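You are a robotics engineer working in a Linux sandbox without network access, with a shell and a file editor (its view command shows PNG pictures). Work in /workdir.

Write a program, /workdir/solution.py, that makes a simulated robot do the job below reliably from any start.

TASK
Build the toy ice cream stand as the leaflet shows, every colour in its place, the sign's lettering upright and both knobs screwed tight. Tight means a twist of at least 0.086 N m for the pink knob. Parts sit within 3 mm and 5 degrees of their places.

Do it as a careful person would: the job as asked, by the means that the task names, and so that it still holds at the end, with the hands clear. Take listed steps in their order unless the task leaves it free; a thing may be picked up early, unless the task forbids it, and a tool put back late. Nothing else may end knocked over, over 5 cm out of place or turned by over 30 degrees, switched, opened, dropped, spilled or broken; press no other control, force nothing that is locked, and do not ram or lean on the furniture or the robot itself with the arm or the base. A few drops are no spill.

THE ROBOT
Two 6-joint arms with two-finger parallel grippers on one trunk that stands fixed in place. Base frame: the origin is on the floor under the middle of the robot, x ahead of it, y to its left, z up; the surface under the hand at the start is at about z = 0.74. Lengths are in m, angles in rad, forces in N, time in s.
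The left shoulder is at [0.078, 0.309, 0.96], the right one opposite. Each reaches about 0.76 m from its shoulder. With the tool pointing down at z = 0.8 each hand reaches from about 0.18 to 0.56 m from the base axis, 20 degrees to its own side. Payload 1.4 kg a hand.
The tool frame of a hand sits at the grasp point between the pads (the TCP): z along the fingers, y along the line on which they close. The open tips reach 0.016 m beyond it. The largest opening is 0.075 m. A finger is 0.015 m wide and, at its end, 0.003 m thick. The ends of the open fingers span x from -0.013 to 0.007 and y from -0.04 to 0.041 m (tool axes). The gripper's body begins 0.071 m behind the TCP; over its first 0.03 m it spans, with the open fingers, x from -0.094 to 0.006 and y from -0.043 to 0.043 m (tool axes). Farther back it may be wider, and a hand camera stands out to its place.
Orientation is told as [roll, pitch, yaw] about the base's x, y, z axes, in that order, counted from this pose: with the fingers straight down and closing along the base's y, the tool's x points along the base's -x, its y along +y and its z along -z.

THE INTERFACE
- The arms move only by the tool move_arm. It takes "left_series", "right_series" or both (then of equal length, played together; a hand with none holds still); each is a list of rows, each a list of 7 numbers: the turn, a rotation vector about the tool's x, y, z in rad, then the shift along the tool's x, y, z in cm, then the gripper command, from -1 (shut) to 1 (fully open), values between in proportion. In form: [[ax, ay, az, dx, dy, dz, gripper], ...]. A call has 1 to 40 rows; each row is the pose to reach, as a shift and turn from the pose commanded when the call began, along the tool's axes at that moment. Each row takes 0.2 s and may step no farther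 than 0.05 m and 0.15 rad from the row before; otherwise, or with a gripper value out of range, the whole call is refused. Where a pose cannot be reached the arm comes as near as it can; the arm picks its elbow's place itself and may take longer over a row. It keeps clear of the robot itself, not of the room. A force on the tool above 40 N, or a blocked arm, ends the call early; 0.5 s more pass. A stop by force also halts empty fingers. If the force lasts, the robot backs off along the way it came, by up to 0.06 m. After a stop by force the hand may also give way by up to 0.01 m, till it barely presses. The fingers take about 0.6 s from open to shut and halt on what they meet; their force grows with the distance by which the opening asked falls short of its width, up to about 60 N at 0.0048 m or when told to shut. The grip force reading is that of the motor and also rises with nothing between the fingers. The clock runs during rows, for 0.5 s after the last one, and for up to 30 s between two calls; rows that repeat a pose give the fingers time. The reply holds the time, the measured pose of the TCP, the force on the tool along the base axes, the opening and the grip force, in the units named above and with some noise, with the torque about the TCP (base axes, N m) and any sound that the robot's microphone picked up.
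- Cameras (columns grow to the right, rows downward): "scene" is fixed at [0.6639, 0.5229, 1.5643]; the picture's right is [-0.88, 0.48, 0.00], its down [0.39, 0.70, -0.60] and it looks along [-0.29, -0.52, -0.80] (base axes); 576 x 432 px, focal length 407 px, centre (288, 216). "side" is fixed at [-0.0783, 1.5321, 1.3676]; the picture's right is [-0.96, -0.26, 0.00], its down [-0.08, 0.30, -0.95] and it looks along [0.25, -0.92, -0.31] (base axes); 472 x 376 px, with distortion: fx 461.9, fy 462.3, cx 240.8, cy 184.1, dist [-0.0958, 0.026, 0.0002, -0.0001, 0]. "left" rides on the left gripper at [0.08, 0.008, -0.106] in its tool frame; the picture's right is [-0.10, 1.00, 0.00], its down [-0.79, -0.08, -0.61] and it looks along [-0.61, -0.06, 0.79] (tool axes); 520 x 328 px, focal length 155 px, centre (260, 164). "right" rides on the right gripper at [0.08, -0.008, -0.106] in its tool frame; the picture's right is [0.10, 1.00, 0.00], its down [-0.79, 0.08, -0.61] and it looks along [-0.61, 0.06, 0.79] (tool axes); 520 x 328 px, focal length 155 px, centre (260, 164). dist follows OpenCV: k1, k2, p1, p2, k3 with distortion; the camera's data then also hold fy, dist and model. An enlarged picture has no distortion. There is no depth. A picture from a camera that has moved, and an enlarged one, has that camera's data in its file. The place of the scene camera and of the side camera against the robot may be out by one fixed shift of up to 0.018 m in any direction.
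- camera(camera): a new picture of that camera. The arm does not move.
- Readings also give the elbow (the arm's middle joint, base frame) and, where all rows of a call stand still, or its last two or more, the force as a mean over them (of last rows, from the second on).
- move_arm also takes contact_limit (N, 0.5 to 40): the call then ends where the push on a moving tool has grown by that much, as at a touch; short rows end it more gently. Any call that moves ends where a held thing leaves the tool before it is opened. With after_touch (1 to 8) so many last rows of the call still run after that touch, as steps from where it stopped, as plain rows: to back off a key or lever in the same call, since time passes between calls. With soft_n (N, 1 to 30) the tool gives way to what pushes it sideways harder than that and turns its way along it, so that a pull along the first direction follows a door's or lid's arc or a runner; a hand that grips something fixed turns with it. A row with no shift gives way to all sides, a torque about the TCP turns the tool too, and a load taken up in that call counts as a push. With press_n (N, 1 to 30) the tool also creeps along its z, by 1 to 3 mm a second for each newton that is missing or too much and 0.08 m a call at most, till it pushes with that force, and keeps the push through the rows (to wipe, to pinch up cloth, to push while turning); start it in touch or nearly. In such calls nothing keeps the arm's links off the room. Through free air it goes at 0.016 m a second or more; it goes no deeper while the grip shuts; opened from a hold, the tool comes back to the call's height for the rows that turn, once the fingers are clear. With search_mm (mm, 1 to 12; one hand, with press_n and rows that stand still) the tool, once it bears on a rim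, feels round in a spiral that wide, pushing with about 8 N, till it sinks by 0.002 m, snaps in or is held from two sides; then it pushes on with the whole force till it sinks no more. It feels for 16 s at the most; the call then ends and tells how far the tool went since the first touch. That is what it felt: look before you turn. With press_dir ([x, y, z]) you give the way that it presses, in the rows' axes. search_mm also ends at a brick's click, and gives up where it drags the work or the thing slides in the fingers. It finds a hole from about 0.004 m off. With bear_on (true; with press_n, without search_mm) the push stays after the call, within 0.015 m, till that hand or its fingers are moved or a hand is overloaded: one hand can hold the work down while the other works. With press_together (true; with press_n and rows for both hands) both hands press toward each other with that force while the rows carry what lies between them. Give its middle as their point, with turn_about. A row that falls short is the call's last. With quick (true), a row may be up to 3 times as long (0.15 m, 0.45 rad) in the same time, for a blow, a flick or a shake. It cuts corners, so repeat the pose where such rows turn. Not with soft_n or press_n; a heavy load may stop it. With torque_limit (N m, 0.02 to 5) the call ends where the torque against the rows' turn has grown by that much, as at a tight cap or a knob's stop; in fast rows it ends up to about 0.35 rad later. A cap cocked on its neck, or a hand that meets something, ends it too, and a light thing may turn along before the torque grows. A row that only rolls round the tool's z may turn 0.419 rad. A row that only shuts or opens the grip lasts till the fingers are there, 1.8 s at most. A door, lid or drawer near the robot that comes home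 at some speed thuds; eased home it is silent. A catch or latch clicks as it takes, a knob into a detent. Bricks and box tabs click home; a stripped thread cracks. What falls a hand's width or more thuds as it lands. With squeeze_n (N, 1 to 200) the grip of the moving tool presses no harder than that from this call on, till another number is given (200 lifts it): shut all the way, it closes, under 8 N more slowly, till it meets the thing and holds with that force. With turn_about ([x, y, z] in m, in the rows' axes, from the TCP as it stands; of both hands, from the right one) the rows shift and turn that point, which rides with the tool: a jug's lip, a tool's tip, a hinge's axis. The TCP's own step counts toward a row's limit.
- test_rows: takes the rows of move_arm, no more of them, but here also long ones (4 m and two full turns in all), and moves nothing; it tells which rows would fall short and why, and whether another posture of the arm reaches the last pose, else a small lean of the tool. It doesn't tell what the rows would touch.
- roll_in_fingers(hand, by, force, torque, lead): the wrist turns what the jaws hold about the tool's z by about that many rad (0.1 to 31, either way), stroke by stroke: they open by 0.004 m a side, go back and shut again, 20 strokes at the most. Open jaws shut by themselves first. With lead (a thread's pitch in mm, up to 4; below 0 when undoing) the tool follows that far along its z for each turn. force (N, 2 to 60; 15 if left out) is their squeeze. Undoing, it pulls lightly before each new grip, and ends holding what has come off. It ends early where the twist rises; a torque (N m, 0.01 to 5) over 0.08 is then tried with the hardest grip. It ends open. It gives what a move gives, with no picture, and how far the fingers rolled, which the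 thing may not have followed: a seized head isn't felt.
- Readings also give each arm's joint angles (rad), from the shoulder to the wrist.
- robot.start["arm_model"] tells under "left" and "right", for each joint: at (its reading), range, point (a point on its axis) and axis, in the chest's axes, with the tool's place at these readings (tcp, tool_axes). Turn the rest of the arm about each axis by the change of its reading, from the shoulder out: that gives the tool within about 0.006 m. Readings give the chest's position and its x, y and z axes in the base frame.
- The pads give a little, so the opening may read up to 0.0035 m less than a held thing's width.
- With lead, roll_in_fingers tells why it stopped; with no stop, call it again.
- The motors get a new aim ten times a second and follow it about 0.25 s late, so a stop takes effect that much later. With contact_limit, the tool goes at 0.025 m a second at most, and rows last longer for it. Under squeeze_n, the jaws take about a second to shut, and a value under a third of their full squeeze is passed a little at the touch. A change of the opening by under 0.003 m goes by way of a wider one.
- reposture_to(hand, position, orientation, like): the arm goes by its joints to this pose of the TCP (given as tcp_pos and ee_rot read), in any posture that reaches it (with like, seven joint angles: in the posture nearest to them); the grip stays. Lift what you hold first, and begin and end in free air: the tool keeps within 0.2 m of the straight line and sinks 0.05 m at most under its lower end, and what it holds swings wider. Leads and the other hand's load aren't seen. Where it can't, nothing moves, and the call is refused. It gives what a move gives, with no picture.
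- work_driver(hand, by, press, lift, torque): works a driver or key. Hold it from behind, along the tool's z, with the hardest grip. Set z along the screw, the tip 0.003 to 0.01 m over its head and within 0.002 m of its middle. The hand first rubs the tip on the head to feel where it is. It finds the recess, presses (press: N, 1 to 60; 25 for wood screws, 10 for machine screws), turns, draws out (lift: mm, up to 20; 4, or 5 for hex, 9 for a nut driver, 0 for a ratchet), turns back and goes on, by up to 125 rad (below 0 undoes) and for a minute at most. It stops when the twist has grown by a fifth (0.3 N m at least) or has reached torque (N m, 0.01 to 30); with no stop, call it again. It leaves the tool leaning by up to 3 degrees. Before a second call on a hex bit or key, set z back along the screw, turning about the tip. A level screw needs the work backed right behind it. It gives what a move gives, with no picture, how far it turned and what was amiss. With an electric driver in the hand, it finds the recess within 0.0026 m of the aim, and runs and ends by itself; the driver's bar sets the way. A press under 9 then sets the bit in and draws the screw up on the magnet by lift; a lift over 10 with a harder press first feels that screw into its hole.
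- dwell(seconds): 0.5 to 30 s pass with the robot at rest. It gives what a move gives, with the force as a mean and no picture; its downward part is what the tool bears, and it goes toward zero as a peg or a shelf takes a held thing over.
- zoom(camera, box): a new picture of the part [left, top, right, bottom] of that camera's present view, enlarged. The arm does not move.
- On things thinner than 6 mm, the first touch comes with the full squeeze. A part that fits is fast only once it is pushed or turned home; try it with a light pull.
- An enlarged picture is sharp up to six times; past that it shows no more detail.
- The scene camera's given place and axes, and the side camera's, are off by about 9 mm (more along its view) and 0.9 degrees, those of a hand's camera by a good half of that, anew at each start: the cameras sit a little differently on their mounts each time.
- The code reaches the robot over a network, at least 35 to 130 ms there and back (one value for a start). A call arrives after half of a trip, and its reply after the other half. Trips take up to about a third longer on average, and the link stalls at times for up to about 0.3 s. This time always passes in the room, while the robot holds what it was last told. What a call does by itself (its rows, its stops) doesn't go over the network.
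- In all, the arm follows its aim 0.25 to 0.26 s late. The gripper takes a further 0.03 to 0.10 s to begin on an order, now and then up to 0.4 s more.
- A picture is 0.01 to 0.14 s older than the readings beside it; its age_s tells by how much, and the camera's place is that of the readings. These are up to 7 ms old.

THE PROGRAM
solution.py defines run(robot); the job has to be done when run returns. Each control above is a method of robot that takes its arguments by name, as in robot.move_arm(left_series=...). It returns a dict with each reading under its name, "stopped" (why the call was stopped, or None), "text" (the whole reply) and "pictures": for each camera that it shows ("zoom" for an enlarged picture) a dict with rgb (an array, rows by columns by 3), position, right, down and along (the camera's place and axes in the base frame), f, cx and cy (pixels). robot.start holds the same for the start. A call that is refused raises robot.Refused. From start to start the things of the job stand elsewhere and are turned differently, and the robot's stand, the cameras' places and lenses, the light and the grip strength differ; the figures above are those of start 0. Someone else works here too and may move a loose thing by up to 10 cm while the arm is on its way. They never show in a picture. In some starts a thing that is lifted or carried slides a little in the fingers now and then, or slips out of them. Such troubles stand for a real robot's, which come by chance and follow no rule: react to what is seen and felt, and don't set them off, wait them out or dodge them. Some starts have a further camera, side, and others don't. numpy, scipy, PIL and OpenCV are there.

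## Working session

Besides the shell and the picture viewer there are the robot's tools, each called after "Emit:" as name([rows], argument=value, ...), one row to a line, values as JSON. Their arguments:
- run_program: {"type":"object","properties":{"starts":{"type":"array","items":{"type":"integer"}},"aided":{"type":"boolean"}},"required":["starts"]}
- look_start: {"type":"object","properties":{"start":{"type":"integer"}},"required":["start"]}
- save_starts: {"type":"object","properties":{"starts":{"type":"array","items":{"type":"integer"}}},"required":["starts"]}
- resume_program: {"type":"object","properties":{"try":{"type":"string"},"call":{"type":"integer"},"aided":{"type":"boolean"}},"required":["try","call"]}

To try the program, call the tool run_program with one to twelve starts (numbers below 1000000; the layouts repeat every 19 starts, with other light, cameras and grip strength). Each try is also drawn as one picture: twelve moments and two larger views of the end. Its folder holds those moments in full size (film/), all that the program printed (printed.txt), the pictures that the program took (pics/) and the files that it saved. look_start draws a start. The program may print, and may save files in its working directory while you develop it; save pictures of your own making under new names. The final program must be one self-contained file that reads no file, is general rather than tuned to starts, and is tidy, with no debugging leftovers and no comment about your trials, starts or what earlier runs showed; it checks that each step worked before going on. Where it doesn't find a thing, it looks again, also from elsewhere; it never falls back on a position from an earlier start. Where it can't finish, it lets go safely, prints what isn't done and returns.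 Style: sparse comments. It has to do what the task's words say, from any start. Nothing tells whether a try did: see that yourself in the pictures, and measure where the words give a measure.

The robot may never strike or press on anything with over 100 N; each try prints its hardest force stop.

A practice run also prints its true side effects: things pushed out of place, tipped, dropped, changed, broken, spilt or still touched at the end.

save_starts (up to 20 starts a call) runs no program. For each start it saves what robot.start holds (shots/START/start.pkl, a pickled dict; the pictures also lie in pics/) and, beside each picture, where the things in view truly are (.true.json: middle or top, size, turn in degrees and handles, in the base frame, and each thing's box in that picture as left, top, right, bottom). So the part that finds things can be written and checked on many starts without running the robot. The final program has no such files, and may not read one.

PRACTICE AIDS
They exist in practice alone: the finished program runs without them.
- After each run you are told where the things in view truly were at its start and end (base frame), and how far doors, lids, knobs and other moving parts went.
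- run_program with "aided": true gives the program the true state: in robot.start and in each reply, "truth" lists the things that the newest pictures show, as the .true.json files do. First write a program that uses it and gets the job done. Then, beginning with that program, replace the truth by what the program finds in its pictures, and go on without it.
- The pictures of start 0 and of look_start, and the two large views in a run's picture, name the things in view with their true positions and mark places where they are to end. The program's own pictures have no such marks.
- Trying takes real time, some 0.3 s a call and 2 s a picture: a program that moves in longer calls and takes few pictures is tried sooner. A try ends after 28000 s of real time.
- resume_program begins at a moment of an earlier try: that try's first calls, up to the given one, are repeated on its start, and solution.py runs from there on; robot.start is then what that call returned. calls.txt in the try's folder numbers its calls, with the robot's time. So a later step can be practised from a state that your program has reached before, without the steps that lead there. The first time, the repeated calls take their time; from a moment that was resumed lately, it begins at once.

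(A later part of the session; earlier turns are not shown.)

```bash
cd /workdir && cat src/e_find.py src/g_scene.py
```

```text
# ---------------------------------------------------------------- finding things

AREA = np.array([[0.14, -0.58], [0.80, 0.58]])


def agreement(view, thing, solids, slack=0.002):
    """How much of a thing the view should show, and how well its edges and colour are borne out."""
    outline = Outline(view, thing, solids, gap=4.0)
    if len(outline.points) < 8 or outline.share < 0.2:
        return 0.0, 0.0
    scale = np.median(outline.scale)
    blur = 1.0 + (outline.rough + 0.0003) * outline.scale
    shift, edges = outline.slide(*outline.trace(2 * blur + slack * outline.scale), slack * scale, blur)
    depth = np.clip(np.array([0.002, 0.004, 0.007]) * scale, 1.5, None)[:, None]
    within = (outline.pixels + shift)[:, None] - outline.normals[:, None] * depth
    colour = likeness(to_hsv(view.sample(within)), outline.limits[:, None]).mean()
    return outline.share * min(1.0, len(outline.points) / 50), edges * (0.25 + 0.75 * colour)


def belief(views, thing, solids):
    """The weight of the evidence on a thing, and how well it bears the thing out."""
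    weight, score = np.array([(0, 0)] + [agreement(view, thing, solids) for view in views]).T
    return weight.sum(), weight @ score / max(weight.sum(), 1e-6)


def clearest(albums, thing):
    """From each album, which is a whole picture and its enlargements, the view that shows a thing best."""
    points = thing.pose(thing.shape.skin)

    def merit(view):
        return view.inside(view.pixels(points)).mean() ** 3 * view.f

    return [view for view in (max(album, key=merit) for album in albums) if merit(view)]


def stances(kind, fallen=False):
    """The ways in which a thing may rest on the table."""
    shape = SHAPES[kind]
    if kind == "leaflet":
        return [Pose([0, 0, TABLE + 0.006], rz(yaw) @ mat([0, 0.527, 0])) for yaw in np.arange(-4, 5) * 0.08]
    if not fallen:
        step = 0.8 if kind == "post" else 0.1
        yaws = np.arange(0, 2 * np.pi / shape.turns, step) if shape.turns else [0.0]
        return [Pose([0, 0, TABLE + 0.005 * (kind == "post")], rz(yaw)) for yaw in yaws]
    if shape.turns:
        turns = [rz(yaw) @ mat([np.pi / 2, 0, 0]) for yaw in np.arange(0, 2 * np.pi, 0.1)]
    else:
        turns = [rz(yaw) @ mat([0, lean, 0]) for yaw in np.arange(12) * np.pi / 6 for lean in (1.3, 1.6, 2.0, 2.5)]
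        turns.append(mat([0, np.pi, 0]))
    return [Pose([0, 0, TABLE - (shape.vertices @ R[2]).min()], R) for R in turns]


def borders(view, free, thing, shifts):
    """How well the colours on both sides of a thing's outline fit it, for each shift of the thing."""
    outline = Outline(view, thing, gap=2.0, whole=True)
    k = np.linspace(0, len(outline.points) - 1, 56 if thing.shape.rims else 28).astype(int)
    u = view.pixels(outline.points[k] + shifts[:, None])
    step = outline.normals[k] * np.clip(0.005 * outline.scale[k], 1.8, None)[:, None]
    inner, outer = to_hsv(view.sample(u - step)), to_hsv(view.sample(u + step))
    same = likeness(outer, outline.limits[k]) * as_deep(outer, inner) * np.clip(outer[..., 2] / (inner[..., 2] + 0.01) * 4 - 2.6, 0, 1)
    shown = view.lookup(free, u)
    return (likeness(inner, outline.limits[k]) * (1 - same) * shown).sum(1) / (0.7 * shown.sum(1) + 0.3 * len(k))


def unexplained(view, solids):
    """The mask of the pixels that show none of these solids."""
    mask = np.ones(view.size[::-1], np.uint8)
    for piece, pose, _ in solids:
        corners = pose(piece.vertices)
        if piece.colour not in ("paper", None) and (view.scale(corners) < view.f / 0.02).all():
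            cv2.fillConvexPoly(mask, cv2.convexHull(np.int32(view.pixels(corners).round())), 0)
    return mask > 0


def sightings(views, kind, poses, solids):
    """The places at which the colours of the views suggest a thing of this kind, the likeliest first."""
    shape = SHAPES[kind]
    main = shape.pieces[0]
    axis = np.diag(main.half)[main.half.argmax()] * 0.7
    marks = main.centre + np.outer([0, 1, -1] if main.half.max() > 0.05 else [0], axis)
    grid = np.stack(np.meshgrid(*[np.arange(*span, 0.006) for span in AREA.T], [0.0]), -1)
    if kind in ("leaflet", "counter"):
        grid = grid[30:-30:2, 50::2] + [0.15, 0, 0] if kind == "leaflet" else grid[30:-30:2, 10:-10:2]
    grid = grid.reshape(-1, 3)
    patches = np.round(grid[:, :2] / (0.15 + shape.radius)) @ [1, 100]
    total, seen = np.zeros((2, len(poses), len(grid)))
    poses = [pose.shifted(-pose.R @ main.centre * [1, 1, 0]) for pose in poses]
    for view in views:
        like = cv2.blur(np.float32(likeness(to_hsv(view.soft), COLOURS[main.colour])), (3, 3))
        like, free = cv2.dilate(like, np.ones((5, 5))) > 0.5, unexplained(view, solids + view.screens())
        for k, pose in enumerate(poses):
            u = view.pixels(grid[:, None] + pose(marks))
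            shown = view.lookup(free, u)
            seen[k] += shown.any(1)
            likely = shown.any(1) & (view.lookup(like, u) >= shown).all(1)
            for patch in np.unique(patches[likely]):
                cells = np.flatnonzero(likely & (patches == patch))
                middle = grid[cells].mean(0)
                total[k, cells] += borders(view, free, Thing(kind, pose.shifted(middle)), grid[cells] - middle)
    score, chosen = total / (seen + 1), []
    for k, cell in zip(*np.unravel_index(np.argsort(-score, None)[:3000], score.shape)):
        thing = Thing(kind, poses[k].shifted(grid[cell]))
        if score[k, cell] > 0.02 and not any(alike(shape, thing.pose, other) for other in chosen):
            chosen.append(thing.pose)
            if not overlaps(thing, solids):
                yield thing


def alike(shape, a, b):
    """Whether two poses put a shape's two ends at about the same places."""
    ends = shape.centre + np.array([[-1], [1]]) * (np.eye(3)[0] if shape.turns in (1, 2) else UP) * shape.radius / 2
    return norm(a(ends) - b(ends), axis=1).max() < 0.016 + 0.02 * (shape.turns == 1)


def overlaps(thing, solids):
    points = thing.pose(np.vstack([thing.shape.skin, thing.shape.centre]))
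    return any(piece.distance(pose.inv()(points)).min() < -0.006 or norm(owner.centre - thing.centre) < 0.025
               for piece, pose, owner in solids if (thing.kind, owner.kind) != ("post", "holder"))


def refit(views, thing, solids):
    """Fits a thing that rests on the table to the views, and returns how well they bear it out."""
    thing.unsettle(0.01 if thing.shape.radius > 0.12 else 0.004, 0.06)
    fit(views, [thing], lambda: solids, rounds=4)
    weight, score = belief(views, thing, solids)
    return score * weight / (weight + 0.3) * (not overlaps(thing, solids))


def find(albums, kind, solids, fallen=False, doubted=()):
    """The likeliest thing of a kind that the pictures show, and its score."""
    best = (0.0, None)
    for thing in islice(sightings([album[0] for album in albums], kind, stances(kind, fallen), solids), 8 + 6 * fallen):
        score = refit(clearest(albums, thing), thing, solids)
        score *= 0.7 ** sum(other.kind == kind and alike(thing.shape, thing.pose, other.pose) for other in doubted)
        best = max(best, (score, thing), key=lambda found: found[0])
        if best[0] > 0.45:
            break
    return best


# ---------------------------------------------------------------- the scene

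PARTS = {"sign": 1, "post": 2, "blue": 1, "purple": 1, "green": 1, "pink": 1, "yellow": 1, "brown": 1,
         "cherry": 1, "toffee": 1, "knob": 2, "cone": 3, "swirl": 1}
ORIGIN = Pose(np.zeros(3))
CELLS = [cube(0, 1) * [0.12, 0.125, 0.03] + [x, y, TABLE + 0.025] for x in (0.26, 0.45, 0.64) for y in np.arange(-0.42, 0.4, 0.2)]
PARKING = ((0.24, 0.42, 0.3), (0.19, 0.5, 0.8), (0.11, 0.54, 1.3))
LOOKOUTS = np.array([(0.27, 0.3, -0.3, 0.1), (0.33, 0.13, -0.2, 0.15), (0.45, 0.3, 0.0, 0.25)])


class Scene:
    """The arms, the cameras, and what is known of the things on the table."""

    def __init__(self, robot):
        self.arms = [Arm(robot, side) for side in SIDES]
        self.fixed = [Camera(robot, name) for name in ("scene", "side") if name in robot.start["pictures"]]
        self.things, self.doubted, self.calibrated, self.counter = [], [], [], None
        self.chance = np.random.default_rng(0)

    def solids(self, *without):
        return [solid for thing in self.things if thing not in without for solid in thing.solids()]

    def obstacles(self, arm, *without):
        return self.solids(arm.held, *without) + [s for other in self.arms if other is not arm for s in other.solids()]

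    def view(self, camera, points, most=6.0):
        picture = camera.take(points, most)
        robot_debug.keep(camera.name, picture, self)  #dbg
        for arm in self.arms:
            if arm.camera is camera:
                arm.set_reading(camera_pose(picture) * arm.mount.inv())
        return View(picture, camera.frame, lambda: [s for arm in self.arms for s in arm.solids(arm.camera is camera)])

    def sees(self, camera, points, *without):
        """The share of these points that a camera has a clear view of."""
        view = View(camera.first, camera.frame)
        blockers = self.solids(*without) + [s for arm in self.arms for s in arm.solids(arm.camera is camera)]
        return (view.inside(view.pixels(points)) & ~view.hidden(points, blockers)).mean()

    def travel(self, arm, goal, margin=0.018):
        space = Space(arm, self.obstacles(arm), max(arm.width, 0 if arm.held else arm.opening), arm.held, TABLE + 0.06)
        way = space.route(arm.pose, goal, margin)
        arm.residue = np.zeros(6)
        say("travel", arm.side, [w.p for w in way])  #dbg
        arm.arrive(*way)

    def spread_arms(self):
        """Takes each arm to the parking place where it hides least of the table."""
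        view = View(self.fixed[0].first, self.fixed[0].frame)
        grid = np.array([[x, y, TABLE + z] for x in np.arange(0.2, 0.7, 0.04) for y in np.arange(-0.48, 0.45, 0.04)
                         for z in (0, 0.15)])
        for arm in self.arms:
            side = -arm.chain.sign
            spots = [Pose([x, y * side, 1.0], tool_axes(yaw * side, 0.1)) for x, y, yaw in PARKING]
            arm.parking = min(spots, key=lambda spot: view.hidden(grid, arm.solids(pose=spot)).mean())
            arm.move(Pose([*arm.pose.p[:2] * [0.9, 1], 1.0], arm.pose.R), arm.parking, rest=1)

    def park(self, arm):
        if norm(arm.pose.p - arm.parking.p) > 0.03:
            self.travel(arm, arm.parking)

    def make_way(self, arm):
        for other in self.arms:
            if other is not arm:
                self.park(other)

    def register(self, camera, frame):
        """Fits an uncertain frame that carries the camera to the counter. Returns whether that worked."""
        corners = self.counter.pose(self.counter.shape.vertices)
        sd = np.sqrt(np.diag(frame.cov))
        doubt = sd[:3].max() + sd[3:].max() * norm(corners[0] - frame.pose.p)
        view = self.view(camera, (corners[:, None] + cube(0, 0.005 + 1.2 * doubt)).reshape(-1, 3))
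        local, cov, best = frame.local, frame.cov, (0, None)
        for k in range(12):
            x = self.chance.multivariate_normal(np.zeros(6), cov) * (k > 0)
            count, share = fit([view], [self.counter], self.solids, 6, {frame: local * Pose(x[:3], mat(x[3:]))})[view, self.counter]
            best = max(best, (share * min(1, count / 120), frame.local), key=lambda b: b[0])
            frame.local, frame.cov = local, cov
            if best[0] > 0.88 - 0.02 * k:
                break
        say("register", camera.name, k, "%.2f" % best[0], "doubt %.4f" % doubt)  #dbg
        if best[0] < 0.5:
            return False
        if doubt > 0.012:
            frame.local = best[1]
            view = self.view(camera, corners)
            frame.local, frame.cov = local, cov
        report = fit([view], [self.counter], self.solids, 3, {frame: best[1]}, min(1, 0.002 / doubt))
        say("   final", report[view, self.counter])  #dbg
        if report[view, self.counter][1] > 0.6:
            return True
        frame.local, frame.cov = local, cov
        return False

    def calibrate(self, arm):
        registered = self.register(arm.camera, arm.hand)
        if registered:
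            say("  hand off", arm.side, arm.pose.minus(arm.true(arm.read)) * 1000)  #dbg
            arm.learn()
        return registered

    def find_fingers(self, arm):
        """Measures where the fingers are against the hand's camera."""
        frame = Frame(ORIGIN, spread(0.005, 0.005, 0.005, 0.008, 0.008, 0.008))
        views, tips, report = [], [], {}
        for width in (0.03, 0.07):
            arm.open_to(width)
            tips = [Thing(f"tip{side}", Pose([0, side * arm.width / 2, 0]), None, frame) for side in (-1, 1)]
            view = self.view(arm.camera, arm.pose(cube(0, 1) * [0.015, width / 2 + 0.012, 0.018]))
            view.frame, view.screens = Frame(arm.camera.frame.local), list
            report = fit([view], tips, rounds=7)
            say("fingers", arm.side, frame.local.minus(ORIGIN) * 1000, list(report.values()))  #dbg
        if min(share for _, share in report.values()) < 0.4:
            return False
        arm.fingers = arm.fingers * frame.local
        arm.camera.frame.local = arm.fingers.inv() * arm.mount
        arm.set_reading(arm.read)
        return True

    def viewpoints(self, arm, point, heights, most):
        """Free and varied poses of a hand from which its camera sees a point."""
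        rng, n = self.chance, 400
        yaw = heading(point - arm.chain.base) + rng.uniform(-0.7, 0.7, n)
        p = point * [1, 1, 0] - rz(yaw)[..., 0] * rng.uniform(0, 0.14, (n, 1)) + np.outer(rng.uniform(*heights, n), UP)
        poses = Pose(p, tool_axes(yaw + rng.uniform(-0.2, 0.2, n), rng.uniform(0.1, 0.7, n)))
        space = Space(arm, self.obstacles(arm), 0.075, arm.held, TABLE + 0.06)
        poses = poses[space.reach(poses) > 0.15]
        poses = poses[space.room(poses) > 0.028] if len(poses.p) else poses
        if not len(poses.p):
            return []
        marks = np.c_[poses.p, 0.1 * poses.R.reshape(-1, 9)]
        return [poses[(marks == mark).all(1).argmax()] for mark in thinned(marks, 0.02, most)]

    def spot_counter(self, camera):
        """Places at which a camera that is not yet calibrated may see the counter, and their scores."""
        for found in islice(sightings([self.view(camera, CELLS[0], 1)], "counter", stances("counter"), []), 3):
            view, rated = self.view(camera, found.pose(found.shape.vertices * [1.3, 1.6, 1])).frozen(), []
            for turn in (0, np.pi):
                thing = Thing("counter", found.pose * Pose([0, 0, 0], rz(turn)))
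                thing.loosen(0.015, 0.02, 0.02 if camera in self.fixed else 0.07, 0.08)
                fit([view], [thing], rounds=7)
                rated.append((belief([view], thing, [])[1], thing.pose))
            (score, pose), eye = max(rated, key=lambda r: r[0]), view.frame.pose.p
            say("counter", camera.name, [round(r[0], 2) for r in rated], pose.p, pose.yaw, pose.lean)  #dbg
            ray = pose.p - eye if camera in self.fixed else swing(pose.R[:, 2], UP) @ (pose.p - eye)
            yield score, Pose(eye + ray * (TABLE - eye[2]) / ray[2], rz(pose.yaw))
            if score > 0.55:
                return

    def find_counter(self):
        rated = [(0.0, None), *self.spot_counter(self.fixed[0])]
        for arm in self.arms:
            if rated[-1][0] <= 0.55:
                arm.move(self.lookouts(arm, 0.05)[1], rest=1)
                rated += self.spot_counter(arm.camera)
                arm.move(arm.parking)
        score, pose = max(rated, key=lambda r: r[0])
        if score < 0.42:
            raise Trouble("the counter was not found")
        self.counter = Thing("counter", pose)
        self.things = [self.counter]

    def calibrate_fixed(self):
        for arm in self.arms:
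            self.park(arm)
        for camera in self.fixed:
            if camera not in self.calibrated and self.register(camera, camera.frame):
                self.calibrated.append(camera)
                camera.frame.cov = None

    def survey(self):
        albums = self.overview() + self.look_round(0.02)
        score, stand = find(albums, "leaflet", [])
        say("leaflet %.2f" % score, stand and stand.pose.p)  #dbg
        if score > 0.25:
            self.things.append(stand)
        self.recognise(albums, 0.3)
        self.recognise(albums, 0.2)

    def calibrate_arms(self):
        for arm in self.arms:
            self.make_way(arm)
            for pose in self.viewpoints(arm, self.counter.centre, (0.85, 0.93), 3):
                self.travel(arm, pose, 0.025)
                self.calibrate(arm)
                if not arm.fingers.p.any():
                    self.find_fingers(arm)
            self.park(arm)
            if not arm.fingers.p.any():
                raise Trouble(f"the {arm.side} fingers do not show")

    def album(self, camera, reach):
        """A whole picture, and enlargements of the table as far as it shows within reach."""
        views = [self.view(camera, CELLS[0], 1)]
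        for cell in CELLS:
            middle = cell.mean(0)
            if norm((middle - camera.frame.pose.p)[:2]) < reach and self.sees(camera, (cell + middle) / 2, *self.things) > 0.3:
                views.append(self.view(camera, cell))
        return [view.frozen() for view in views]

    def overview(self):
        return [self.album(camera, np.inf) for camera in self.calibrated]

    def lookouts(self, arm, stray):
        """Poses high above the table, which stray a little from one time to the next."""
        side, spots = -arm.chain.sign, LOOKOUTS + stray * self.chance.uniform(-1, 1, (3, 4)) * [0.5, 1, 3, 1]
        return [Pose([x, y * side, 1.03], tool_axes(yaw * side, tilt)) for x, y, yaw, tilt in spots]

    def look_round(self, stray):
        albums = []
        for arm in self.arms:
            self.make_way(arm)
            for pose in self.lookouts(arm, stray):
                if Space(arm, self.obstacles(arm), 0.075).merit(stack([pose]), [0 * UP], 0.011)[0] > -np.inf:
                    self.travel(arm, pose)
                    if self.calibrate(arm):
                        albums.append(self.album(arm.camera, 0.36))
            self.park(arm)
        return albums

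    def lacking(self):
        return [kind for kind, count in PARTS.items() for _ in range(count - sum(t.kind == kind for t in self.things))]

    def recognise(self, albums, least, fallen=False):
        """Adds the lacking parts that the albums show well enough."""
        for kind in self.lacking():
            score, thing = find(albums, kind, self.solids(), fallen, self.doubted)
            say("find", kind, "fallen" * fallen, "%.2f" % score, thing and thing.pose.p, thing and "lean %.2f" % thing.pose.lean)  #dbg
            if score > least:
                self.things.append(thing)
                self.add_holder()

    def add_holder(self):
        """Two posts that stand side by side stand in their holder."""
        feet = [thing.pose.p for thing in self.things if thing.kind == "post"]
        if self.things[-1].kind == "post" and len(feet) == 2 and abs(norm(feet[0] - feet[1]) - 0.056) < 0.012:
            self.things = [thing for thing in self.things if thing.kind != "holder"]
            self.things.append(Thing("holder", Pose([*np.mean(feet, 0)[:2], TABLE], rz(heading(feet[1] - feet[0])))))

    def forget(self, thing):
        self.things.remove(thing)
        self.doubted.append(thing)

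    def follow_counter(self, albums):
        counter, views = self.counter, clearest(albums, self.counter)
        counter.loosen(0.003, 1e-5, 1e-5, 0.015)
        fit(views, [counter], self.solids)
        counter.cov, (weight, score) = None, belief(views, counter, self.solids())
        say("counter %.2f %.2f" % (weight, score), counter.pose.p, counter.pose.yaw)  #dbg
        if score < 0.3:
            better, found = find(albums, "counter", [])
            if better > score + 0.1:
                counter.local = Pose([*found.pose.p[:2], TABLE], rz(found.pose.yaw))

    def unseen(self, albums, least):
        """The parts that the albums should show, but don't."""
        rated = [(thing, *belief(clearest(albums, thing), thing, self.solids())) for thing in self.things if thing.kind in PARTS]
        say("beliefs", " ".join("%s:%.1f/%.0f" % (t.kind[:3], w, 100 * s) for t, w, s in rated))  #dbg
        return [thing for thing, weight, score in rated if weight > 0.5 and score < least]

    def review(self):
        """Checks all that is known against fresh pictures, and looks for what is lacking."""
        albums = self.overview()
        self.follow_counter(albums)
        self.recognise(albums, 0.42)
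        if self.lacking() or self.unseen(albums, 0.15) or not albums:
            albums += self.look_round(0.05)
            for thing in self.unseen(albums, 0.15):
                self.forget(thing)
            self.recognise(albums, 0.35)
            self.recognise(albums, 0.3, fallen=True)
            self.recognise(albums, 0.2)

    def look(self, arm, points, things, fixed_too=True, wide=False):
        """Fits the hand and these things to fresh pictures. Returns the share of each thing's outline that was found."""
        views = [self.view(arm.camera, points)]
        if wide:
            views.append(self.view(arm.camera, self.counter.pose(self.counter.shape.vertices)))
        for camera in self.calibrated * fixed_too:
            if self.sees(camera, points.mean(0) + (points - points.mean(0)) / 2, *things) > 0.2:
                views.append(self.view(camera, points))
                views[-1].frame = Frame(ORIGIN, spread(0.0015, 0.0015, 0.002, 0.0005, 0.0005, 0.001), camera.frame)
        report = fit(views, things, self.solids)
        robot_debug.draw(views, things, self)  #dbg
        found = {}
        for thing in things:
            count, share = np.array([report[view, thing] for view in views]).T
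            found[thing] = (count @ share + 1.75) / (count.sum() + 5)
        say("  look", " ".join(f"{t.kind}:{found[t]:.2f}" + str([report[v, t][0] for v in views]) for t in things), "hand", arm.pose.minus(arm.true(arm.read)) * 1000)  #dbg
        return found
```

```bash
cd /workdir && sed -n 1,290p src/h_work.py
```

```text
# ---------------------------------------------------------------- the work

SQUEEZE = 50
LEANS = (0, 0.15, -0.15, 0.27, -0.27)
PITCH, THREAD, TWIST = 0.0015, 0.009, 0.2


class Seat:
    """A place on or beside the counter: where a part goes, how deep it slides in, and the seats that bear it."""

    def __init__(self, kind, local, depth=0.0, bearers=()):
        self.kind, self.local, self.depth, self.bearers = kind, local, depth, bearers
        self.thing, self.done = None, False

    def pose(self, counter):
        """Right over what bears it, as that truly stands."""
        pose = counter.pose * self.local
        if not self.bearers:
            return pose
        tips = np.array([seat.thing.pose(seat.thing.shape.height * UP) for seat in self.bearers])
        turn = rz(heading(tips[1] - tips[0])) if len(tips) > 1 else pose.R
        return Pose([*tips.mean(0)[:2], pose.p[2]], turn)


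def leaflet():
    """The seats in the order of the leaflet's steps. A knob's seat is where its thread begins."""
    def seat(kind, hole, z, depth, *bearers):
        return Seat(kind, Pose(np.r_[hole, z] / 1000), depth / 1000, bearers)

    seats = [seat("cone", hole, 18, 18) for hole in ROUND_HOLES]
    for z, row in ((74, "pink yellow blue"), (108, "brown green purple"), (142, "swirl cherry toffee")):
        seats += [seat(kind, hole, z, 11, below) for kind, hole, below in zip(row.split(), ROUND_HOLES, seats[-3:])]
    posts = [seat("post", hole, 18, 18) for hole in SQUARE_HOLES]
    sign = seat("sign", np.mean(SQUARE_HOLES, 0), 178, 52, *posts)
    return seats + posts + [sign] + [seat("knob", hole, 227, 3, post) for hole, post in zip(SQUARE_HOLES, posts)]


def leaning(angle):
    """A turn of the sign about its long axis."""
    return ORIGIN.twisted(np.array([0, 0, 0, angle, 0, 0]), 0.026 * UP)


def longest_run(free):
    """The length and the last index of the longest run round a ring."""
    best, length = (0, 0), 0
    for k in range(2 * len(free)):
        length = (length + 1) * free[k % len(free)]
        best = max(best, (length, k))
    return best


class Pick:
    """A way to take a thing. The hand may come in leaning; the thing then turns to it as the fingers shut."""

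    def __init__(self, arm, thing, grasps, merit, lean):
        k = np.unravel_index(merit.argmax(), merit.shape)
        self.arm, self.thing, self.grasps, self.lean = arm, thing, grasps, lean
        self.merit, self.grasp, self.width = merit[k], grasps.poses[k], grasps.width[k[1]]

    @property
    def tool(self):
        return self.thing.pose * self.lean * self.grasp


class Builder(Scene):
    def __init__(self, robot):
        super().__init__(robot)
        self.seats, self.tried, self.pushes, self.refusal = leaflet(), [], 0, robot.Refused
        self.sign_seat = next(seat for seat in self.seats if seat.kind == "sign")
        self.chores = [self.spread_arms, self.find_counter, self.calibrate_fixed, self.survey, self.calibrate_arms]

    def loose(self):
        fixed = [seat.thing for seat in self.seats]
        return [thing for thing in self.things if thing not in fixed and thing.kind in PARTS]

    def forget(self, thing):
        super().forget(thing)
        for seat in self.seats:
            if seat.thing is thing:
                seat.thing, seat.done = None, False

    def near(self, point, radius):
        return [thing for thing in self.things if thing.kind in [*PARTS, "counter"]
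                and norm(thing.pose(thing.shape.skin) - point, axis=1).min() < radius]

    # ------------------------------------------------------------ choosing

    def rate_pick(self, arm, grasps, thing, pose, lean=ORIGIN):
        """The merit of each grasp on the thing at a pose; less for those like one that has failed."""
        solids = self.solids(thing) + Thing(thing.kind, pose).solids()
        merit = grasps.rate(arm, solids, pose * lean, grasps.slack, 0.016 * (thing.kind == "post"))
        tools = pose * lean * grasps.poses
        for failed in self.tried:
            if failed.arm is arm:
                apart = norm(tools.R - failed.tool.R, axis=(2, 3)) / 0.5 + norm(tools.p - failed.tool.p, axis=2) / 0.05
                merit -= 1.5 * np.exp(-apart ** 2)
        return merit

    def rate_place(self, arm, grasps, thing, seat):
        return grasps.rate(arm, self.solids(thing), seat.pose(self.counter), 0.012, seat.depth).max(0) - grasps.cost

    def openings(self, grasps, things):
        """Each arm, thing and lean with which there is a grasp, and the merits of the grasps."""
        found = []
        for thing in things:
            for arm in self.arms:
                for angle in LEANS if thing.kind == "sign" else (0,):
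                    merit = self.rate_pick(arm, grasps, thing, thing.pose, leaning(angle)) - 4 * abs(angle)
                    if np.isfinite(merit).any():
                        found.append((arm, thing, merit, leaning(angle)))
        return found

    def best_pick(self, grasps, openings, seat):
        picks = [Pick(arm, thing, grasps, merit + self.rate_place(arm, grasps, thing, seat), lean)
                 for arm, thing, merit, lean in openings]
        return max((pick for pick in picks if pick.merit > -np.inf), key=lambda pick: pick.merit, default=None)

    def spots(self, thing, near):
        """Free places on the table for a thing, the nearest to a point first."""
        yaws = np.arange(6) * np.pi / 6 if thing.kind == "sign" else [0.0]
        poses = stack([Pose([x, y, TABLE], rz(yaw)) for x in np.arange(0.25, 0.56, 0.03)
                       for y in np.arange(-0.36, 0.37, 0.03) for yaw in yaws])
        skins, room = poses(thing.shape.skin), np.full(len(poses.p), 0.06)
        least_room(skins, 0.0, self.solids(thing), repeat(room))
        free = (room > 0.022) & (skins[..., 0].min(1) > 0.21)
        order = np.argsort((norm(poses.p - near, axis=1) - 3 * room)[free])
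        chosen = []
        for pose in poses[free][order]:
            if not any(norm(pose.minus(other) * [1, 1, 1, 0, 0, 0.1]) < 0.05 for other in chosen):
                chosen.append(pose)
                yield Seat(thing.kind, self.counter.pose.inv() * pose)

    def relays(self, grasps, thing, seat):
        """Ways to set a thing on the table from where another grasp brings it to its seat."""
        openings = self.openings(grasps, [thing])
        onward = [(arm, self.rate_place(arm, grasps, thing, seat)) for arm in self.arms]
        for spot in islice(self.spots(thing, (thing.pose.p + seat.pose(self.counter).p) / 2), 60 * bool(openings)):
            merit = max((self.rate_pick(arm, grasps, thing, spot.pose(self.counter)) + m).max() for arm, m in onward)
            pick = merit > -np.inf and self.best_pick(grasps, openings, spot)
            if pick:
                yield min(merit, pick.merit), pick, spot

    def clearings(self, grasps, thing):
        """Ways to set aside a loose thing that bars every grasp on this one."""
        everything = self.things
        barring = [other for other in self.near(thing.centre, 0.2) if other in self.loose() and other is not thing]
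        for other in list(barring):
            self.things = [t for t in everything if t not in barring or t is other]
            if self.openings(grasps, [thing]):
                barring.remove(other)
        self.things = everything
        for other in barring:
            grips = Grasps(other.kind)
            openings = self.openings(grips, [other])
            for spot in islice(self.spots(other, self.counter.pose.p * [0.8, 0, 1] + other.pose.p * [0, 1, 0]), 40):
                away = norm(spot.pose(self.counter).p - thing.pose.p) > 0.22
                pick = away and self.best_pick(grips, openings, spot)
                if pick:
                    yield pick.merit, pick, spot

    def cramped(self, thing):
        """Whether this is the sign, close to the trunk, and has not yet been pushed too often."""
        nearest = thing.pose(thing.shape.vertices)[:, 0].min()
        return thing.kind == "sign" and thing.pose.lean < 0.1 and nearest < 0.2 and self.pushes < 5

    def choose(self, seat):
        """The best pick toward filling a seat, and where to set that thing."""
        grasps, things = Grasps(seat.kind), [thing for thing in self.loose() if thing.kind == seat.kind]
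        if not things:
            raise Trouble(f"the {seat.kind} was not found")
        pick = self.best_pick(grasps, self.openings(grasps, things), seat)
        if self.cramped(things[0]) and not (pick and pick.merit > 2):
            self.ease_out(things[0])
            return self.choose(seat)
        if pick:
            return pick, seat
        ways = [way for thing in things for way in islice(self.relays(grasps, thing, seat), 5)] \
            or [way for thing in things for way in islice(self.clearings(grasps, thing), 5)]
        if not ways:
            raise Trouble(f"no way to bring the {seat.kind}")
        return max(ways, key=lambda way: way[0])[1:]

    # ------------------------------------------------------------ taking and putting

    def approach(self, arm, thing, grasp, out):
        """Brings the tool from a direction to a pose on a thing, which it measures twice on the way."""
        self.make_way(arm)
        self.travel(arm, (thing.pose * grasp).shifted(0.05 * out))
        for gap in (0.022, 0.0):
            spot = arm.pose.p - 0.03 * out
            around = self.near(spot - 0.02 * out, 0.08)
            for other in set(around) & set(self.loose()):
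                other.unsettle(0.003, 0.02)
            if self.look(arm, cube(spot, 0.04), around, fixed_too=gap > 0).get(thing, 0) < 0.4:
                self.forget(thing)
                raise Trouble(f"the {thing.kind} is not where it was")
            arm.learn(lasting=False)
            check(thing)  #dbg
            goal = (thing.pose * grasp).shifted(gap * out)
            arm.advance(goal.shifted(0.016 * out), goal)
            if norm(arm.pose.p - goal.p) > 0.008:
                raise Trouble(f"the fingers did not get to the {thing.kind}")

    def hooks(self, sign, inward, outward):
        """Ways to set the shut fingertips behind the back corner at one end of the sign, and to push from there."""
        R = np.array([swing(-UP, unit(a * inward - b * outward - UP)) @ rz(roll) @ DOWNWARD
                      for a in np.arange(3, 11) / 10 for b in np.arange(9) / 10 for roll in np.arange(48) * np.pi / 24])
        facing = unit(np.cross(UP, R[..., 0]))
        facing *= np.sign(facing @ inward)[:, None]
        R, facing = (values[abs(facing @ outward - 0.68) < 0.16] for values in (R, facing))
        corner = sign.pose.p - 0.135 * inward - 0.011 * outward + 0.011 * UP
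        tools = Pose(corner - 0.011 * facing - R @ [-0.0025, 0, 0.015], R)
        out, touch, push = -R[..., 2], 0.008 * facing, 0.012 * inward + 0.034 * outward
        for arm in self.arms:
            whole, rest = Space(arm, self.solids(), 0), Space(arm, self.solids(sign), 0)
            merit = np.minimum(whole.merit(tools, [0 * UP, 0.025 * out, 0.05 * out]), rest.merit(tools, [touch, touch + push]))
            merit[whole.room(tools.shifted(0.6 * touch)) < 0.002] = -np.inf
            k = (merit + 0.2 * self.chance.random(len(merit))).argmax()
            yield merit[k] - 100 * corner[0], arm, tools[k], touch[k], push

    def ease_out(self, sign):
        """Swings an end of the sign away from the trunk."""
        self.pushes += 1
        lengthwise, outward = (sign.pose.R * np.sign(sign.pose.R[0])).T[:2]
        hooks = [hook for inward in (lengthwise, -lengthwise) for hook in self.hooks(sign, inward, outward)]
        say("hooks", [(h[1].side, round(h[0], 2)) for h in hooks])  #dbg
        merit, arm, tool, touch, push = max(hooks, key=lambda hook: hook[0])
        if merit == -np.inf:
            raise Trouble("no way to ease the sign out")
        say("ease out", arm.side, merit, sign.pose.p, sign.pose.yaw, touch)  #dbg
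        arm.open_to(0.001)
        self.approach(arm, sign, sign.pose.inv() * tool, -tool.R[:, 2])
        start = arm.pose
        arm.advance(start.shifted(touch), start.shifted(touch + push), step=0.004)
        arm.nudge(-touch)
        arm.nudge(-0.055 * tool.R[:, 2])
        self.park(arm)
        self.things.remove(sign)
        self.review()

    def take(self, pick):
        arm, thing = pick.arm, pick.thing
        arm.opening, out = min(pick.width + pick.grasps.slack, 0.075), way_out(thing.kind, pick.tool)
        self.approach(arm, thing, pick.lean * pick.grasp, out)
        local = arm.pose.inv() * thing.pose * pick.lean
        say("  at grasp", arm.pose.minus(pick.tool) * 1000)  #dbg
        arm.open_to(0, squeeze_n=SQUEEZE)
        say("  width", arm.width, pick.width)  #dbg
        if abs(arm.width - pick.width + 0.001) > 0.006:
            raise Trouble(f"the fingers missed the {thing.kind}")
        local.p[1] -= local(pick.grasp(PAD))[1]
        arm.held, thing.local, thing.parent = thing, local, arm.hand
        self.lift(arm, UP if thing.kind == "post" else out)

    def lift(self, arm, out):
        """Raises the held thing, on a slant if the trunk hangs close over it."""
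        if arm.held.pose(arm.held.shape.vertices)[:, 0].min() < 0.19 and arm.held.kind != "post":
            space = Space(arm, self.obstacles(arm), arm.width, arm.held, 0.0)
            out = max(unit(out + np.outer([0, 0.4, 1, 2.5], [1, 0, 0])),
                      key=lambda way: space.room(stack([arm.pose.shifted(way * d) for d in (0.012, 0.024, 0.035)])).sum())
            say("  slant", out)  #dbg
        arm.nudge(0.035 * out)

    def hover_look(self, arm, seat, slid, wide=False):
        """Measures the held thing, which may have slid by so many millimetres, against its seat."""
        thing, pose = arm.held, seat.pose(self.counter)
        things = [thing] + [other for other in self.near(pose.p, 0.13) if other not in self.loose()]
        local, supports = thing.local, [bearer.thing for bearer in seat.bearers] or [self.counter]
        for slid in (slid, 5, 12):
            thing.local, thing.cov = local, spread(*[0.001 * slid] * 3, *[0.015 * slid] * 3)
            for other in set(things) - {thing, self.counter}:
                other.loosen(0.0004, 0.0003, 0.003, 0.005)
            points = np.vstack([thing.pose(thing.shape.skin), cube(pose.p + seat.depth * UP, 0.025 + 0.002 * slid)])
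            found = self.look(arm, points, things, wide=wide)
            if found[thing] > 0.45:
                if seat.depth and min(found.get(support, 1) for support in supports) < 0.25:
                    arm.set_reading(arm.read)
                    raise Trouble(f"the place of the {thing.kind} is not where it was")
                arm.learn(lasting=found.get(self.counter, 0) > 0.6)
                check(thing)  #dbg
                return
            arm.set_reading(arm.read)
        thing.local = local
        raise Trouble(f"the {thing.kind} does not show in the fingers")

    def rate_turns(self, arm, seat):
        """The ways round in which the held thing fits a seat, and their merits."""
        yaws = Grasps(seat.kind).yaws
```

```bash
cd /workdir && sed -n 291,540p src/h_work.py; cat src/x_dev.py
```

```text
        turns = Pose(np.zeros((len(yaws), 3)), rz(yaws))
        tools = seat.pose(self.counter) * turns * arm.held.local.inv()
        space = Space(arm, self.obstacles(arm), arm.width + 0.012)
        return turns, space.merit(tools, [0 * UP, seat.depth * UP, (seat.depth + 0.02) * UP], -0.002, 0.01)

    def place(self, arm, seat):
        """Sets the held thing into a seat, and still holds it."""
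        thing, depth, turn = arm.held, seat.depth, None

        def over(height):
            return seat.pose(self.counter).raised(height) * turns[turn] * thing.local.inv()

        for attempt in range(9):
            turns, merit = self.rate_turns(arm, seat)
            if merit.max() == -np.inf:
                raise Trouble(f"no way to set the {thing.kind} as it is held")
            if turn is None or merit[turn] == -np.inf or norm(over(depth + 0.024).minus(arm.pose)[3:]) > 0.08:
                turn = merit.argmax()
                self.travel(arm, over(depth + 0.024))
                self.hover_look(arm, seat, 3, wide=True)
                continue
            aside = 0.0013 * (attempt > 2) * rz(2.5 * attempt)[0]
            arm.advance(over(depth + 0.018).shifted(aside), over(depth + 0.008).shifted(aside))
            self.hover_look(arm, seat, 1)
            say("  aim", thing.pose.minus(seat.pose(self.counter) * turns[turn]) * 1000)  #dbg
            if norm(over(depth + 0.008).minus(arm.pose) * [1, 1, 0.5, 0.1, 0.1, 0.1]) > 0.007:
                continue
            arm.advance(over(depth + 0.005).shifted(aside), over(max(depth - 0.013, -0.005)).shifted(aside), step=0.004)
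            height = thing.pose.p[2] - seat.pose(self.counter).p[2]
            say("  down", thing.pose.minus(seat.pose(self.counter) * turns[turn]) * 1000, arm.force)  #dbg
            check(thing)  #dbg
            if self.on_thread(arm, seat) if seat.kind == "knob" and depth else height < max(depth - 0.006, 0.003):
                if depth > 0.005:
                    arm.nudge(-(height + 0.004) * UP, step=0.005)
                say("  home", thing.pose.minus(seat.pose(self.counter) * turns[turn]) * 1000, arm.force)  #dbg
                return
            arm.nudge(0.037 * UP)
        raise Trouble(f"the {thing.kind} does not go in")

    def release(self, arm, seat):
        """Lets go, draws back, and checks that the thing sits in its seat."""
        thing, pose, arm.held = arm.held, seat.pose(self.counter), None
        turn = thing.pose.yaw + wrap(pose.yaw - thing.pose.yaw, np.pi / 2)
        thing.put(Pose(pose.p if seat.depth else [*thing.pose.p[:2], TABLE], rz(turn)), None, self.counter)
        arm.open_to(arm.width + 0.013)
        arm.nudge(0.045 * way_out(thing.kind, arm.pose), step=0.015)
        expected = thing.local
        around = [other for other in self.near(pose.p, 0.1) if other not in self.loose()]
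        for doubt in (1, 4):
            thing.local = expected
            thing.loosen(0.001 * doubt, 0.002 * doubt, 0.01 * doubt, 0.02 * doubt)
            points = np.vstack([thing.pose(thing.shape.skin), cube(pose.p, 0.03)])
            found = self.look(arm, points, [thing] + around)[thing]
            arm.set_reading(arm.read)
            say("  confirm", thing.pose.minus(pose) * 1000)  #dbg
            check(thing)  #dbg
            if found > 0.4:
                break
        else:
            self.forget(thing)
            raise Trouble(f"the {thing.kind} did not stay where it was set")
        if seat.depth and (norm(thing.pose.p - pose.p) > 0.003 or thing.pose.lean > 0.07):
            raise Trouble(f"the {thing.kind} does not sit right")
        seat.thing = thing

    def fill(self, seat):
        pick, target = self.choose(seat)
        say("choose", seat.kind, pick.arm.side, "%.1f" % pick.merit, "tilt %.0f" % np.degrees(np.pi - pick.grasp.lean), "grip", pick.grasp(PAD) * 1000, "lean %.2f" % pick.lean.lean, "RELAY" * (target is not seat), target.pose(self.counter).p)  #dbg
        self.tried.append(pick)
        self.take(pick)
        self.place(pick.arm, target)
        self.release(pick.arm, target)
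        self.tried.pop()
        seat.done = target is seat and seat.kind != "knob"

    # ------------------------------------------------------------ the knobs

    def knob_gap(self, arm, knob):
        """How far a knob is from the sign's top. The posts have play, so the sign may have gone along."""
        sign = self.sign_seat.thing
        rest = sign.local
        sign.loosen(0.0015, 0.002, 0.015, 0.008)
        knob.loosen(0.002, 0.002, 0.02, 0.02)
        found = self.look(arm, cube(knob.pose.p, 0.035), [knob, sign])
        gap = sign.pose.inv()(knob.pose.p)[2] - sign.shape.height
        sign.local, sign.cov = rest, None
        arm.set_reading(arm.read)
        say("  gap %.1f" % (1000 * gap))  #dbg
        if found[knob] < 0.3:
            raise Trouble("the knob does not show")
        return gap

    def on_thread(self, arm, seat):
        """Whether the held knob has taken its thread. If so, a light pull lifts the post along."""
        if self.knob_gap(arm, arm.held) < THREAD + 0.0015:
            return True
        arm.nudge(0.015 * UP, step=0.004)
        taken = self.knob_gap(arm, arm.held) < THREAD + 0.003
        arm.nudge(-0.015 * UP, step=0.004)
        return taken

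    def choose_stroke(self, seat):
        """The arm, the grasp and the range of yaws that give the longest stroke round a knob."""
        grasps, axis, strokes = Grasps("knob"), Pose(seat.pose(self.counter).p), []
        tools, step = axis * grasps.poses, grasps.yaws[1]
        for arm in self.arms:
            space = Space(arm, self.solids(seat.thing), 0.047)
            everywhere = np.full(tools.p.shape[:2], True)
            merit = space.merit(tools[everywhere], [(-THREAD - 0.001) * UP, 0.006 * UP], 0.001).reshape(everywhere.shape)
            for sort, free in enumerate(np.isfinite(merit).T):
                length, last = longest_run(free)
                span, middle = min(length - 2, 20) * step, (last - (length - 1) / 2) * step
                strokes.append((span - 0.4 * grasps.cost[sort] + 0.01 * length, span, arm, grasps.poses[0, sort], middle))
        _, span, arm, grasp, middle = max(strokes, key=lambda stroke: stroke[0])
        if span < 0.3:
            raise Trouble("no way to turn the knob")
        say("stroke", arm.side, "tilt %.0f" % np.degrees(np.pi - grasp.lean), grasp(PAD) * 1000, "span %.0f" % np.degrees(span))  #dbg
        return arm, grasp, middle + span / 2, middle - span / 2

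    def tighten(self, seat):
        """Turns a knob clockwise, stroke by stroke, till it is down and the twist has stopped two strokes."""
        knob, (arm, grasp, first, last) = seat.thing, self.choose_stroke(seat)
        home, middle = seat.pose(self.counter).p - THREAD * UP, (first + last) / 2
        gap, stops = knob.pose.p[2] - home[2], 0

        def at(yaw, height):
            return Pose(home + height * UP, rz(yaw)) * grasp

        def yaw_now():
            return middle + wrap((arm.pose * grasp.inv()).yaw - middle)

        def arc(yaw, height, step=0.135):
            return [at(a, height) for a in np.linspace(yaw_now(), yaw, int(abs(yaw - yaw_now()) / step) + 2)[1:]]

        def measure():
            knob.put(Pose(home + gap * UP), None, self.counter)
            return np.clip(self.knob_gap(arm, knob), 0, THREAD + 0.003)

        self.make_way(arm)
        arm.opening = 0.047
        self.travel(arm, at(middle, gap + 0.025))
        self.look(arm, cube(knob.centre, 0.04), [thing for thing in self.near(home, 0.05)], wide=True)
        arm.learn(lasting=False)
        arm.move(at(middle, gap + 0.001), step=0.01)
        for count in range(int(THREAD / PITCH * 2 * np.pi / (first - last) * 1.5) + 6):
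            if count % 5 == 0 or stops:
                gap = measure()
            if stops and gap > 0.002:
                stops = 0
            arm.arrive(*arc(first, gap + 0.001), turn=0.145)
            arm.open_to(0, squeeze_n=SQUEEZE)
            if abs(arm.width - 0.029) > 0.004:
                raise Trouble("the fingers missed the knob")
            way = arc(last, gap - 0.003 * (gap > THREAD - 0.001), 0.135 if gap > 0.0012 else 0.07)
            stopped = arm.move(*way, turn=0.145, rest=1, torque_limit=TWIST)
            turned = first - yaw_now()
            say("  turned %.2f" % turned, stopped, "gap %.1f" % (1000 * gap), "w %.4f" % arm.width, (arm.pose * grasp.inv()).minus(Pose(home + gap * UP, rz(yaw_now()))) * 1000, arm.torque)  #dbg
            gap, stops = max(gap - PITCH * turned / (2 * np.pi), 0), stops + 1 if stopped else 0
            arm.open_to(0.047)
            if stops > 1 and turned < 0.4:
                break
        else:
            raise Trouble("the knob does not get tight")
        arm.arrive(*arc(middle, 0.001), at(middle, 0.03), turn=0.145)
        if measure() > 0.002:
            raise Trouble("the knob is stuck above the sign")
        seat.done = True

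    # ------------------------------------------------------------ the whole job

    def set_down(self, arm):
        """Stands the held thing on a free place of the table."""
        for spot in self.spots(arm.held, np.array([0.33, arm.chain.base[1] / 3, TABLE])):
            if self.rate_turns(arm, spot)[1].max() > 1:
                self.place(arm, spot)
                return self.release(arm, spot)
        raise Trouble(f"no place to set the {arm.held.kind} down")

    def clear_hands(self):
        for arm in sorted(self.arms, key=lambda arm: -norm(arm.pose.p - arm.parking.p)):
            if arm.held:
                arm.open_to(0)
                if arm.width < 0.005:
                    self.things.remove(arm.held)
                    arm.held = None
            if arm.held:
                self.set_down(arm)
            elif arm.opening == 0:
                arm.open_to(arm.width + 0.013)
            self.park(arm)

    def let_go(self):
        """The last resort: lowers what a hand still holds till it rests on something, and leaves it there."""
        for arm in self.arms:
            if arm.held:
                with suppress(Trouble):
                    bottom = arm.held.pose(arm.held.shape.vertices)[:, 2].min()
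                    arm.follow([arm.command.raised(TABLE - bottom)], 0.01, contact_limit=8)
                arm.held = None
                with suppress(Trouble):
                    arm.open_to(arm.width + 0.013)
                    arm.nudge(0.06 * UP)
                    self.park(arm)

    def undone(self):
        return [seat for seat in self.seats if not seat.done]

    def tidy_up(self):
        self.clear_hands()
        self.review()

    def next_step(self):
        seat = self.undone()[0]
        if seat.thing:
            self.tighten(seat)
        else:
            self.fill(seat)

    def build(self):
        """Prepares, then fills seat after seat. After a trouble, and at the end, all is checked anew."""
        troubles = []
        while self.chores or self.undone():
            try:
                if self.chores:
                    self.chores[0]()
                    self.chores.pop(0)
                else:
                    self.next_step()
                    self.chores = [] if self.undone() else [self.tidy_up]
                if not self.chores: robot_debug.mark(self)  #dbg
            except (Trouble, self.refusal) as trouble:
                print("Trouble:", trouble)
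                say("TROUBLE", trouble)  #dbg
                troubles.append(str(trouble))
                if len(troubles) > 24 or troubles.count(troubles[-1]) > 7:
                    break
                self.chores = self.chores or [self.tidy_up]
        with suppress(Trouble, self.refusal):
            self.clear_hands()
        self.let_go()
        undone = ", ".join(seat.kind for seat in self.undone())
        print(f"Not done: {undone}." if undone else "The stand is built and both knobs are tight.")


import pickle, time, sys, traceback, os
D = np.radians
KIND={'toy ice cream counter':'counter','toy cone':'cone','toy cream swirl':'swirl','toy cherry':'cherry','toy toffee stick':'toffee','green post':'post','ice cream sign':'sign',**{c+' toy scoop':c for c in 'pink yellow blue brown green purple'.split()}}
class Spy:
    """Logs every call."""
    def __init__(s, robot):
        global robot_debug
        robot_debug = s
        s.r = robot; s.start = robot.start; s.Refused = robot.Refused; s.log = []; s.truth = {}; s.n = 0; s.t = 0; s.views = []; s.scene = None; s.nd = 0
        s.take(robot.start); s.f = open('dbg.txt', 'w'); s.t0 = time.time()
    def take(s, r):
        if r.get('truth'): s.last = r['truth']; s.truth_n = s.n
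    def __getattr__(s, name):
        if name.startswith('__') or name == 'last': raise AttributeError(name)
        def f(**k):
            r = getattr(s.r, name)(**k); s.n += 1
            s.t = r.get('time_s', s.t); s.take(r)
            s.log.append((name, k, {a: b for a, b in r.items() if a != 'pictures'}))
            extra = [l for l in r['text'].split('\n') if not l.startswith(('left_', 'right_', 'chest', 'time_s', 'taken')) and 'joints allow' not in l and 'of its own' not in l and 'as much as was asked' not in l]
            if extra: say('   >>', name, ' | '.join(extra)[:400])
            return r
        return f
    def keep(s, name, pic, scene):
        s.scene = scene; P = camera_pose(pic); cam = [c for c in scene.fixed + [a.camera for a in scene.arms] if c.name == name][0]
        s.views.append(dict(cam=name, n=s.n, rgb=cv2.imencode('.jpg', pic['rgb'], [1, 97])[1], p=P.p, R=P.R, f=pic['f'], c=np.array([pic['cx'], pic['cy']]) - .5, truth=getattr(s, 'last', None),
            est=(cam.frame.pose.p, cam.frame.pose.R), arms={a.side: (a.pose.p, a.pose.R, a.width) for a in scene.arms}, things=[(t.kind, t.pose.p, t.pose.R) for t in scene.things]))
    def draw(s, views, things, scene):
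        ims = []
        for v in views:
            im = np.uint8(v.rgb).copy()
            for t in things:
                for p in Outline(v, t, scene.solids(), gap=8).pixels: cv2.circle(im, tuple(np.int32(p * 16)), 13, (0, 255, 0), -1, 16, 4)
            ims.append(cv2.resize(im, (int(im.shape[1] * 328 / im.shape[0]), 328), interpolation=cv2.INTER_AREA))
        cv2.imwrite('L%04d.jpg' % s.n, np.hstack(ims)[:, :, ::-1])
    def mark(s, b):
        s.nd += 1; stash(b, 'm%02d' % s.nd); s.save()
    def save(s):
        pickle.dump((s.log, s.views), open('log.pkl', 'wb'))
def say(*a):
    s = robot_debug
    np.set_printoptions(precision=3 if a and a[0] in ('travel',) else 1 if any(isinstance(x, np.ndarray) and abs(x).max() > 1.2 for x in a) else 4, suppress=True, linewidth=300, legacy='1.25')
    print(f'[{s.n} {s.t:.0f}]', *a, file=s.f, flush=True)
def true_things():
    out = []
    for t in getattr(robot_debug, 'last', []):
        if t['name'] in KIND:
            th = Thing(KIND[t['name']], Pose([*t['centre'][:2], t['centre'][2] - SHAPES[KIND[t['name']]].centre[2]], rz(D(t['yaw'])))); th.tilt = t['tilt']; out.append(th)
    return out
def gauge():
    C = [t for t in true_things() if t.kind == 'counter']
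    if C: robot_debug.C = C[0]
    return robot_debug.scene.counter.pose * robot_debug.C.pose.inv()
def check(thing):
    if not true_things(): return
    G = gauge(); T = [t for t in true_things() if t.kind == thing.kind]
    if T:
        t = min(T, key=lambda t: norm(G(t.centre) - thing.centre))
        say('    truth-est', thing.kind, (G(t.centre) - thing.centre) * 1000, 'tilt', t.tilt, 'est %.1f' % np.degrees(thing.pose.lean), 'dyaw %.1f' % np.degrees(wrap((G * t.pose).yaw - thing.pose.yaw, np.pi / 2)) if thing.shape.turns else '', 'age', robot_debug.n - robot_debug.truth_n)
def stash(b, name):
    robot = robot_debug; cams = b.fixed + [a.camera for a in b.arms]
    class P(pickle.Pickler):
        def persistent_id(s, o):
            if o is robot: return 'robot'
            if isinstance(o, type) and o.__name__ in globals() and globals()[o.__name__] is o and o.__module__ == Pose.__module__: return 'cls ' + o.__name__
            if o is robot.Refused: return 'refused'
            if isinstance(o, Shape): return 'shape ' + [k for k, v in SHAPES.items() if v is o][0]
    P(open(name + '.pkl', 'wb'), 2).dump(b); say('STASH', name, 'call', robot.n)
def unstash(path):
    class U(pickle.Unpickler):
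        def persistent_load(s, i): return robot_debug if i == 'robot' else robot_debug.Refused if i == 'refused' else globals()[i[4:]] if i[0] == 'c' else SHAPES[i[6:]]
    b = U(open(path, 'rb')).load(); robot_debug.scene = b; return b
def guarded(go):
    def run(robot):
        robot = Spy(robot)
        try: go(robot)
        except Exception: say(traceback.format_exc()); print(traceback.format_exc()[-300:])
        finally: robot.save(); say('real %.0f s' % (time.time() - robot.t0))
    return run
```

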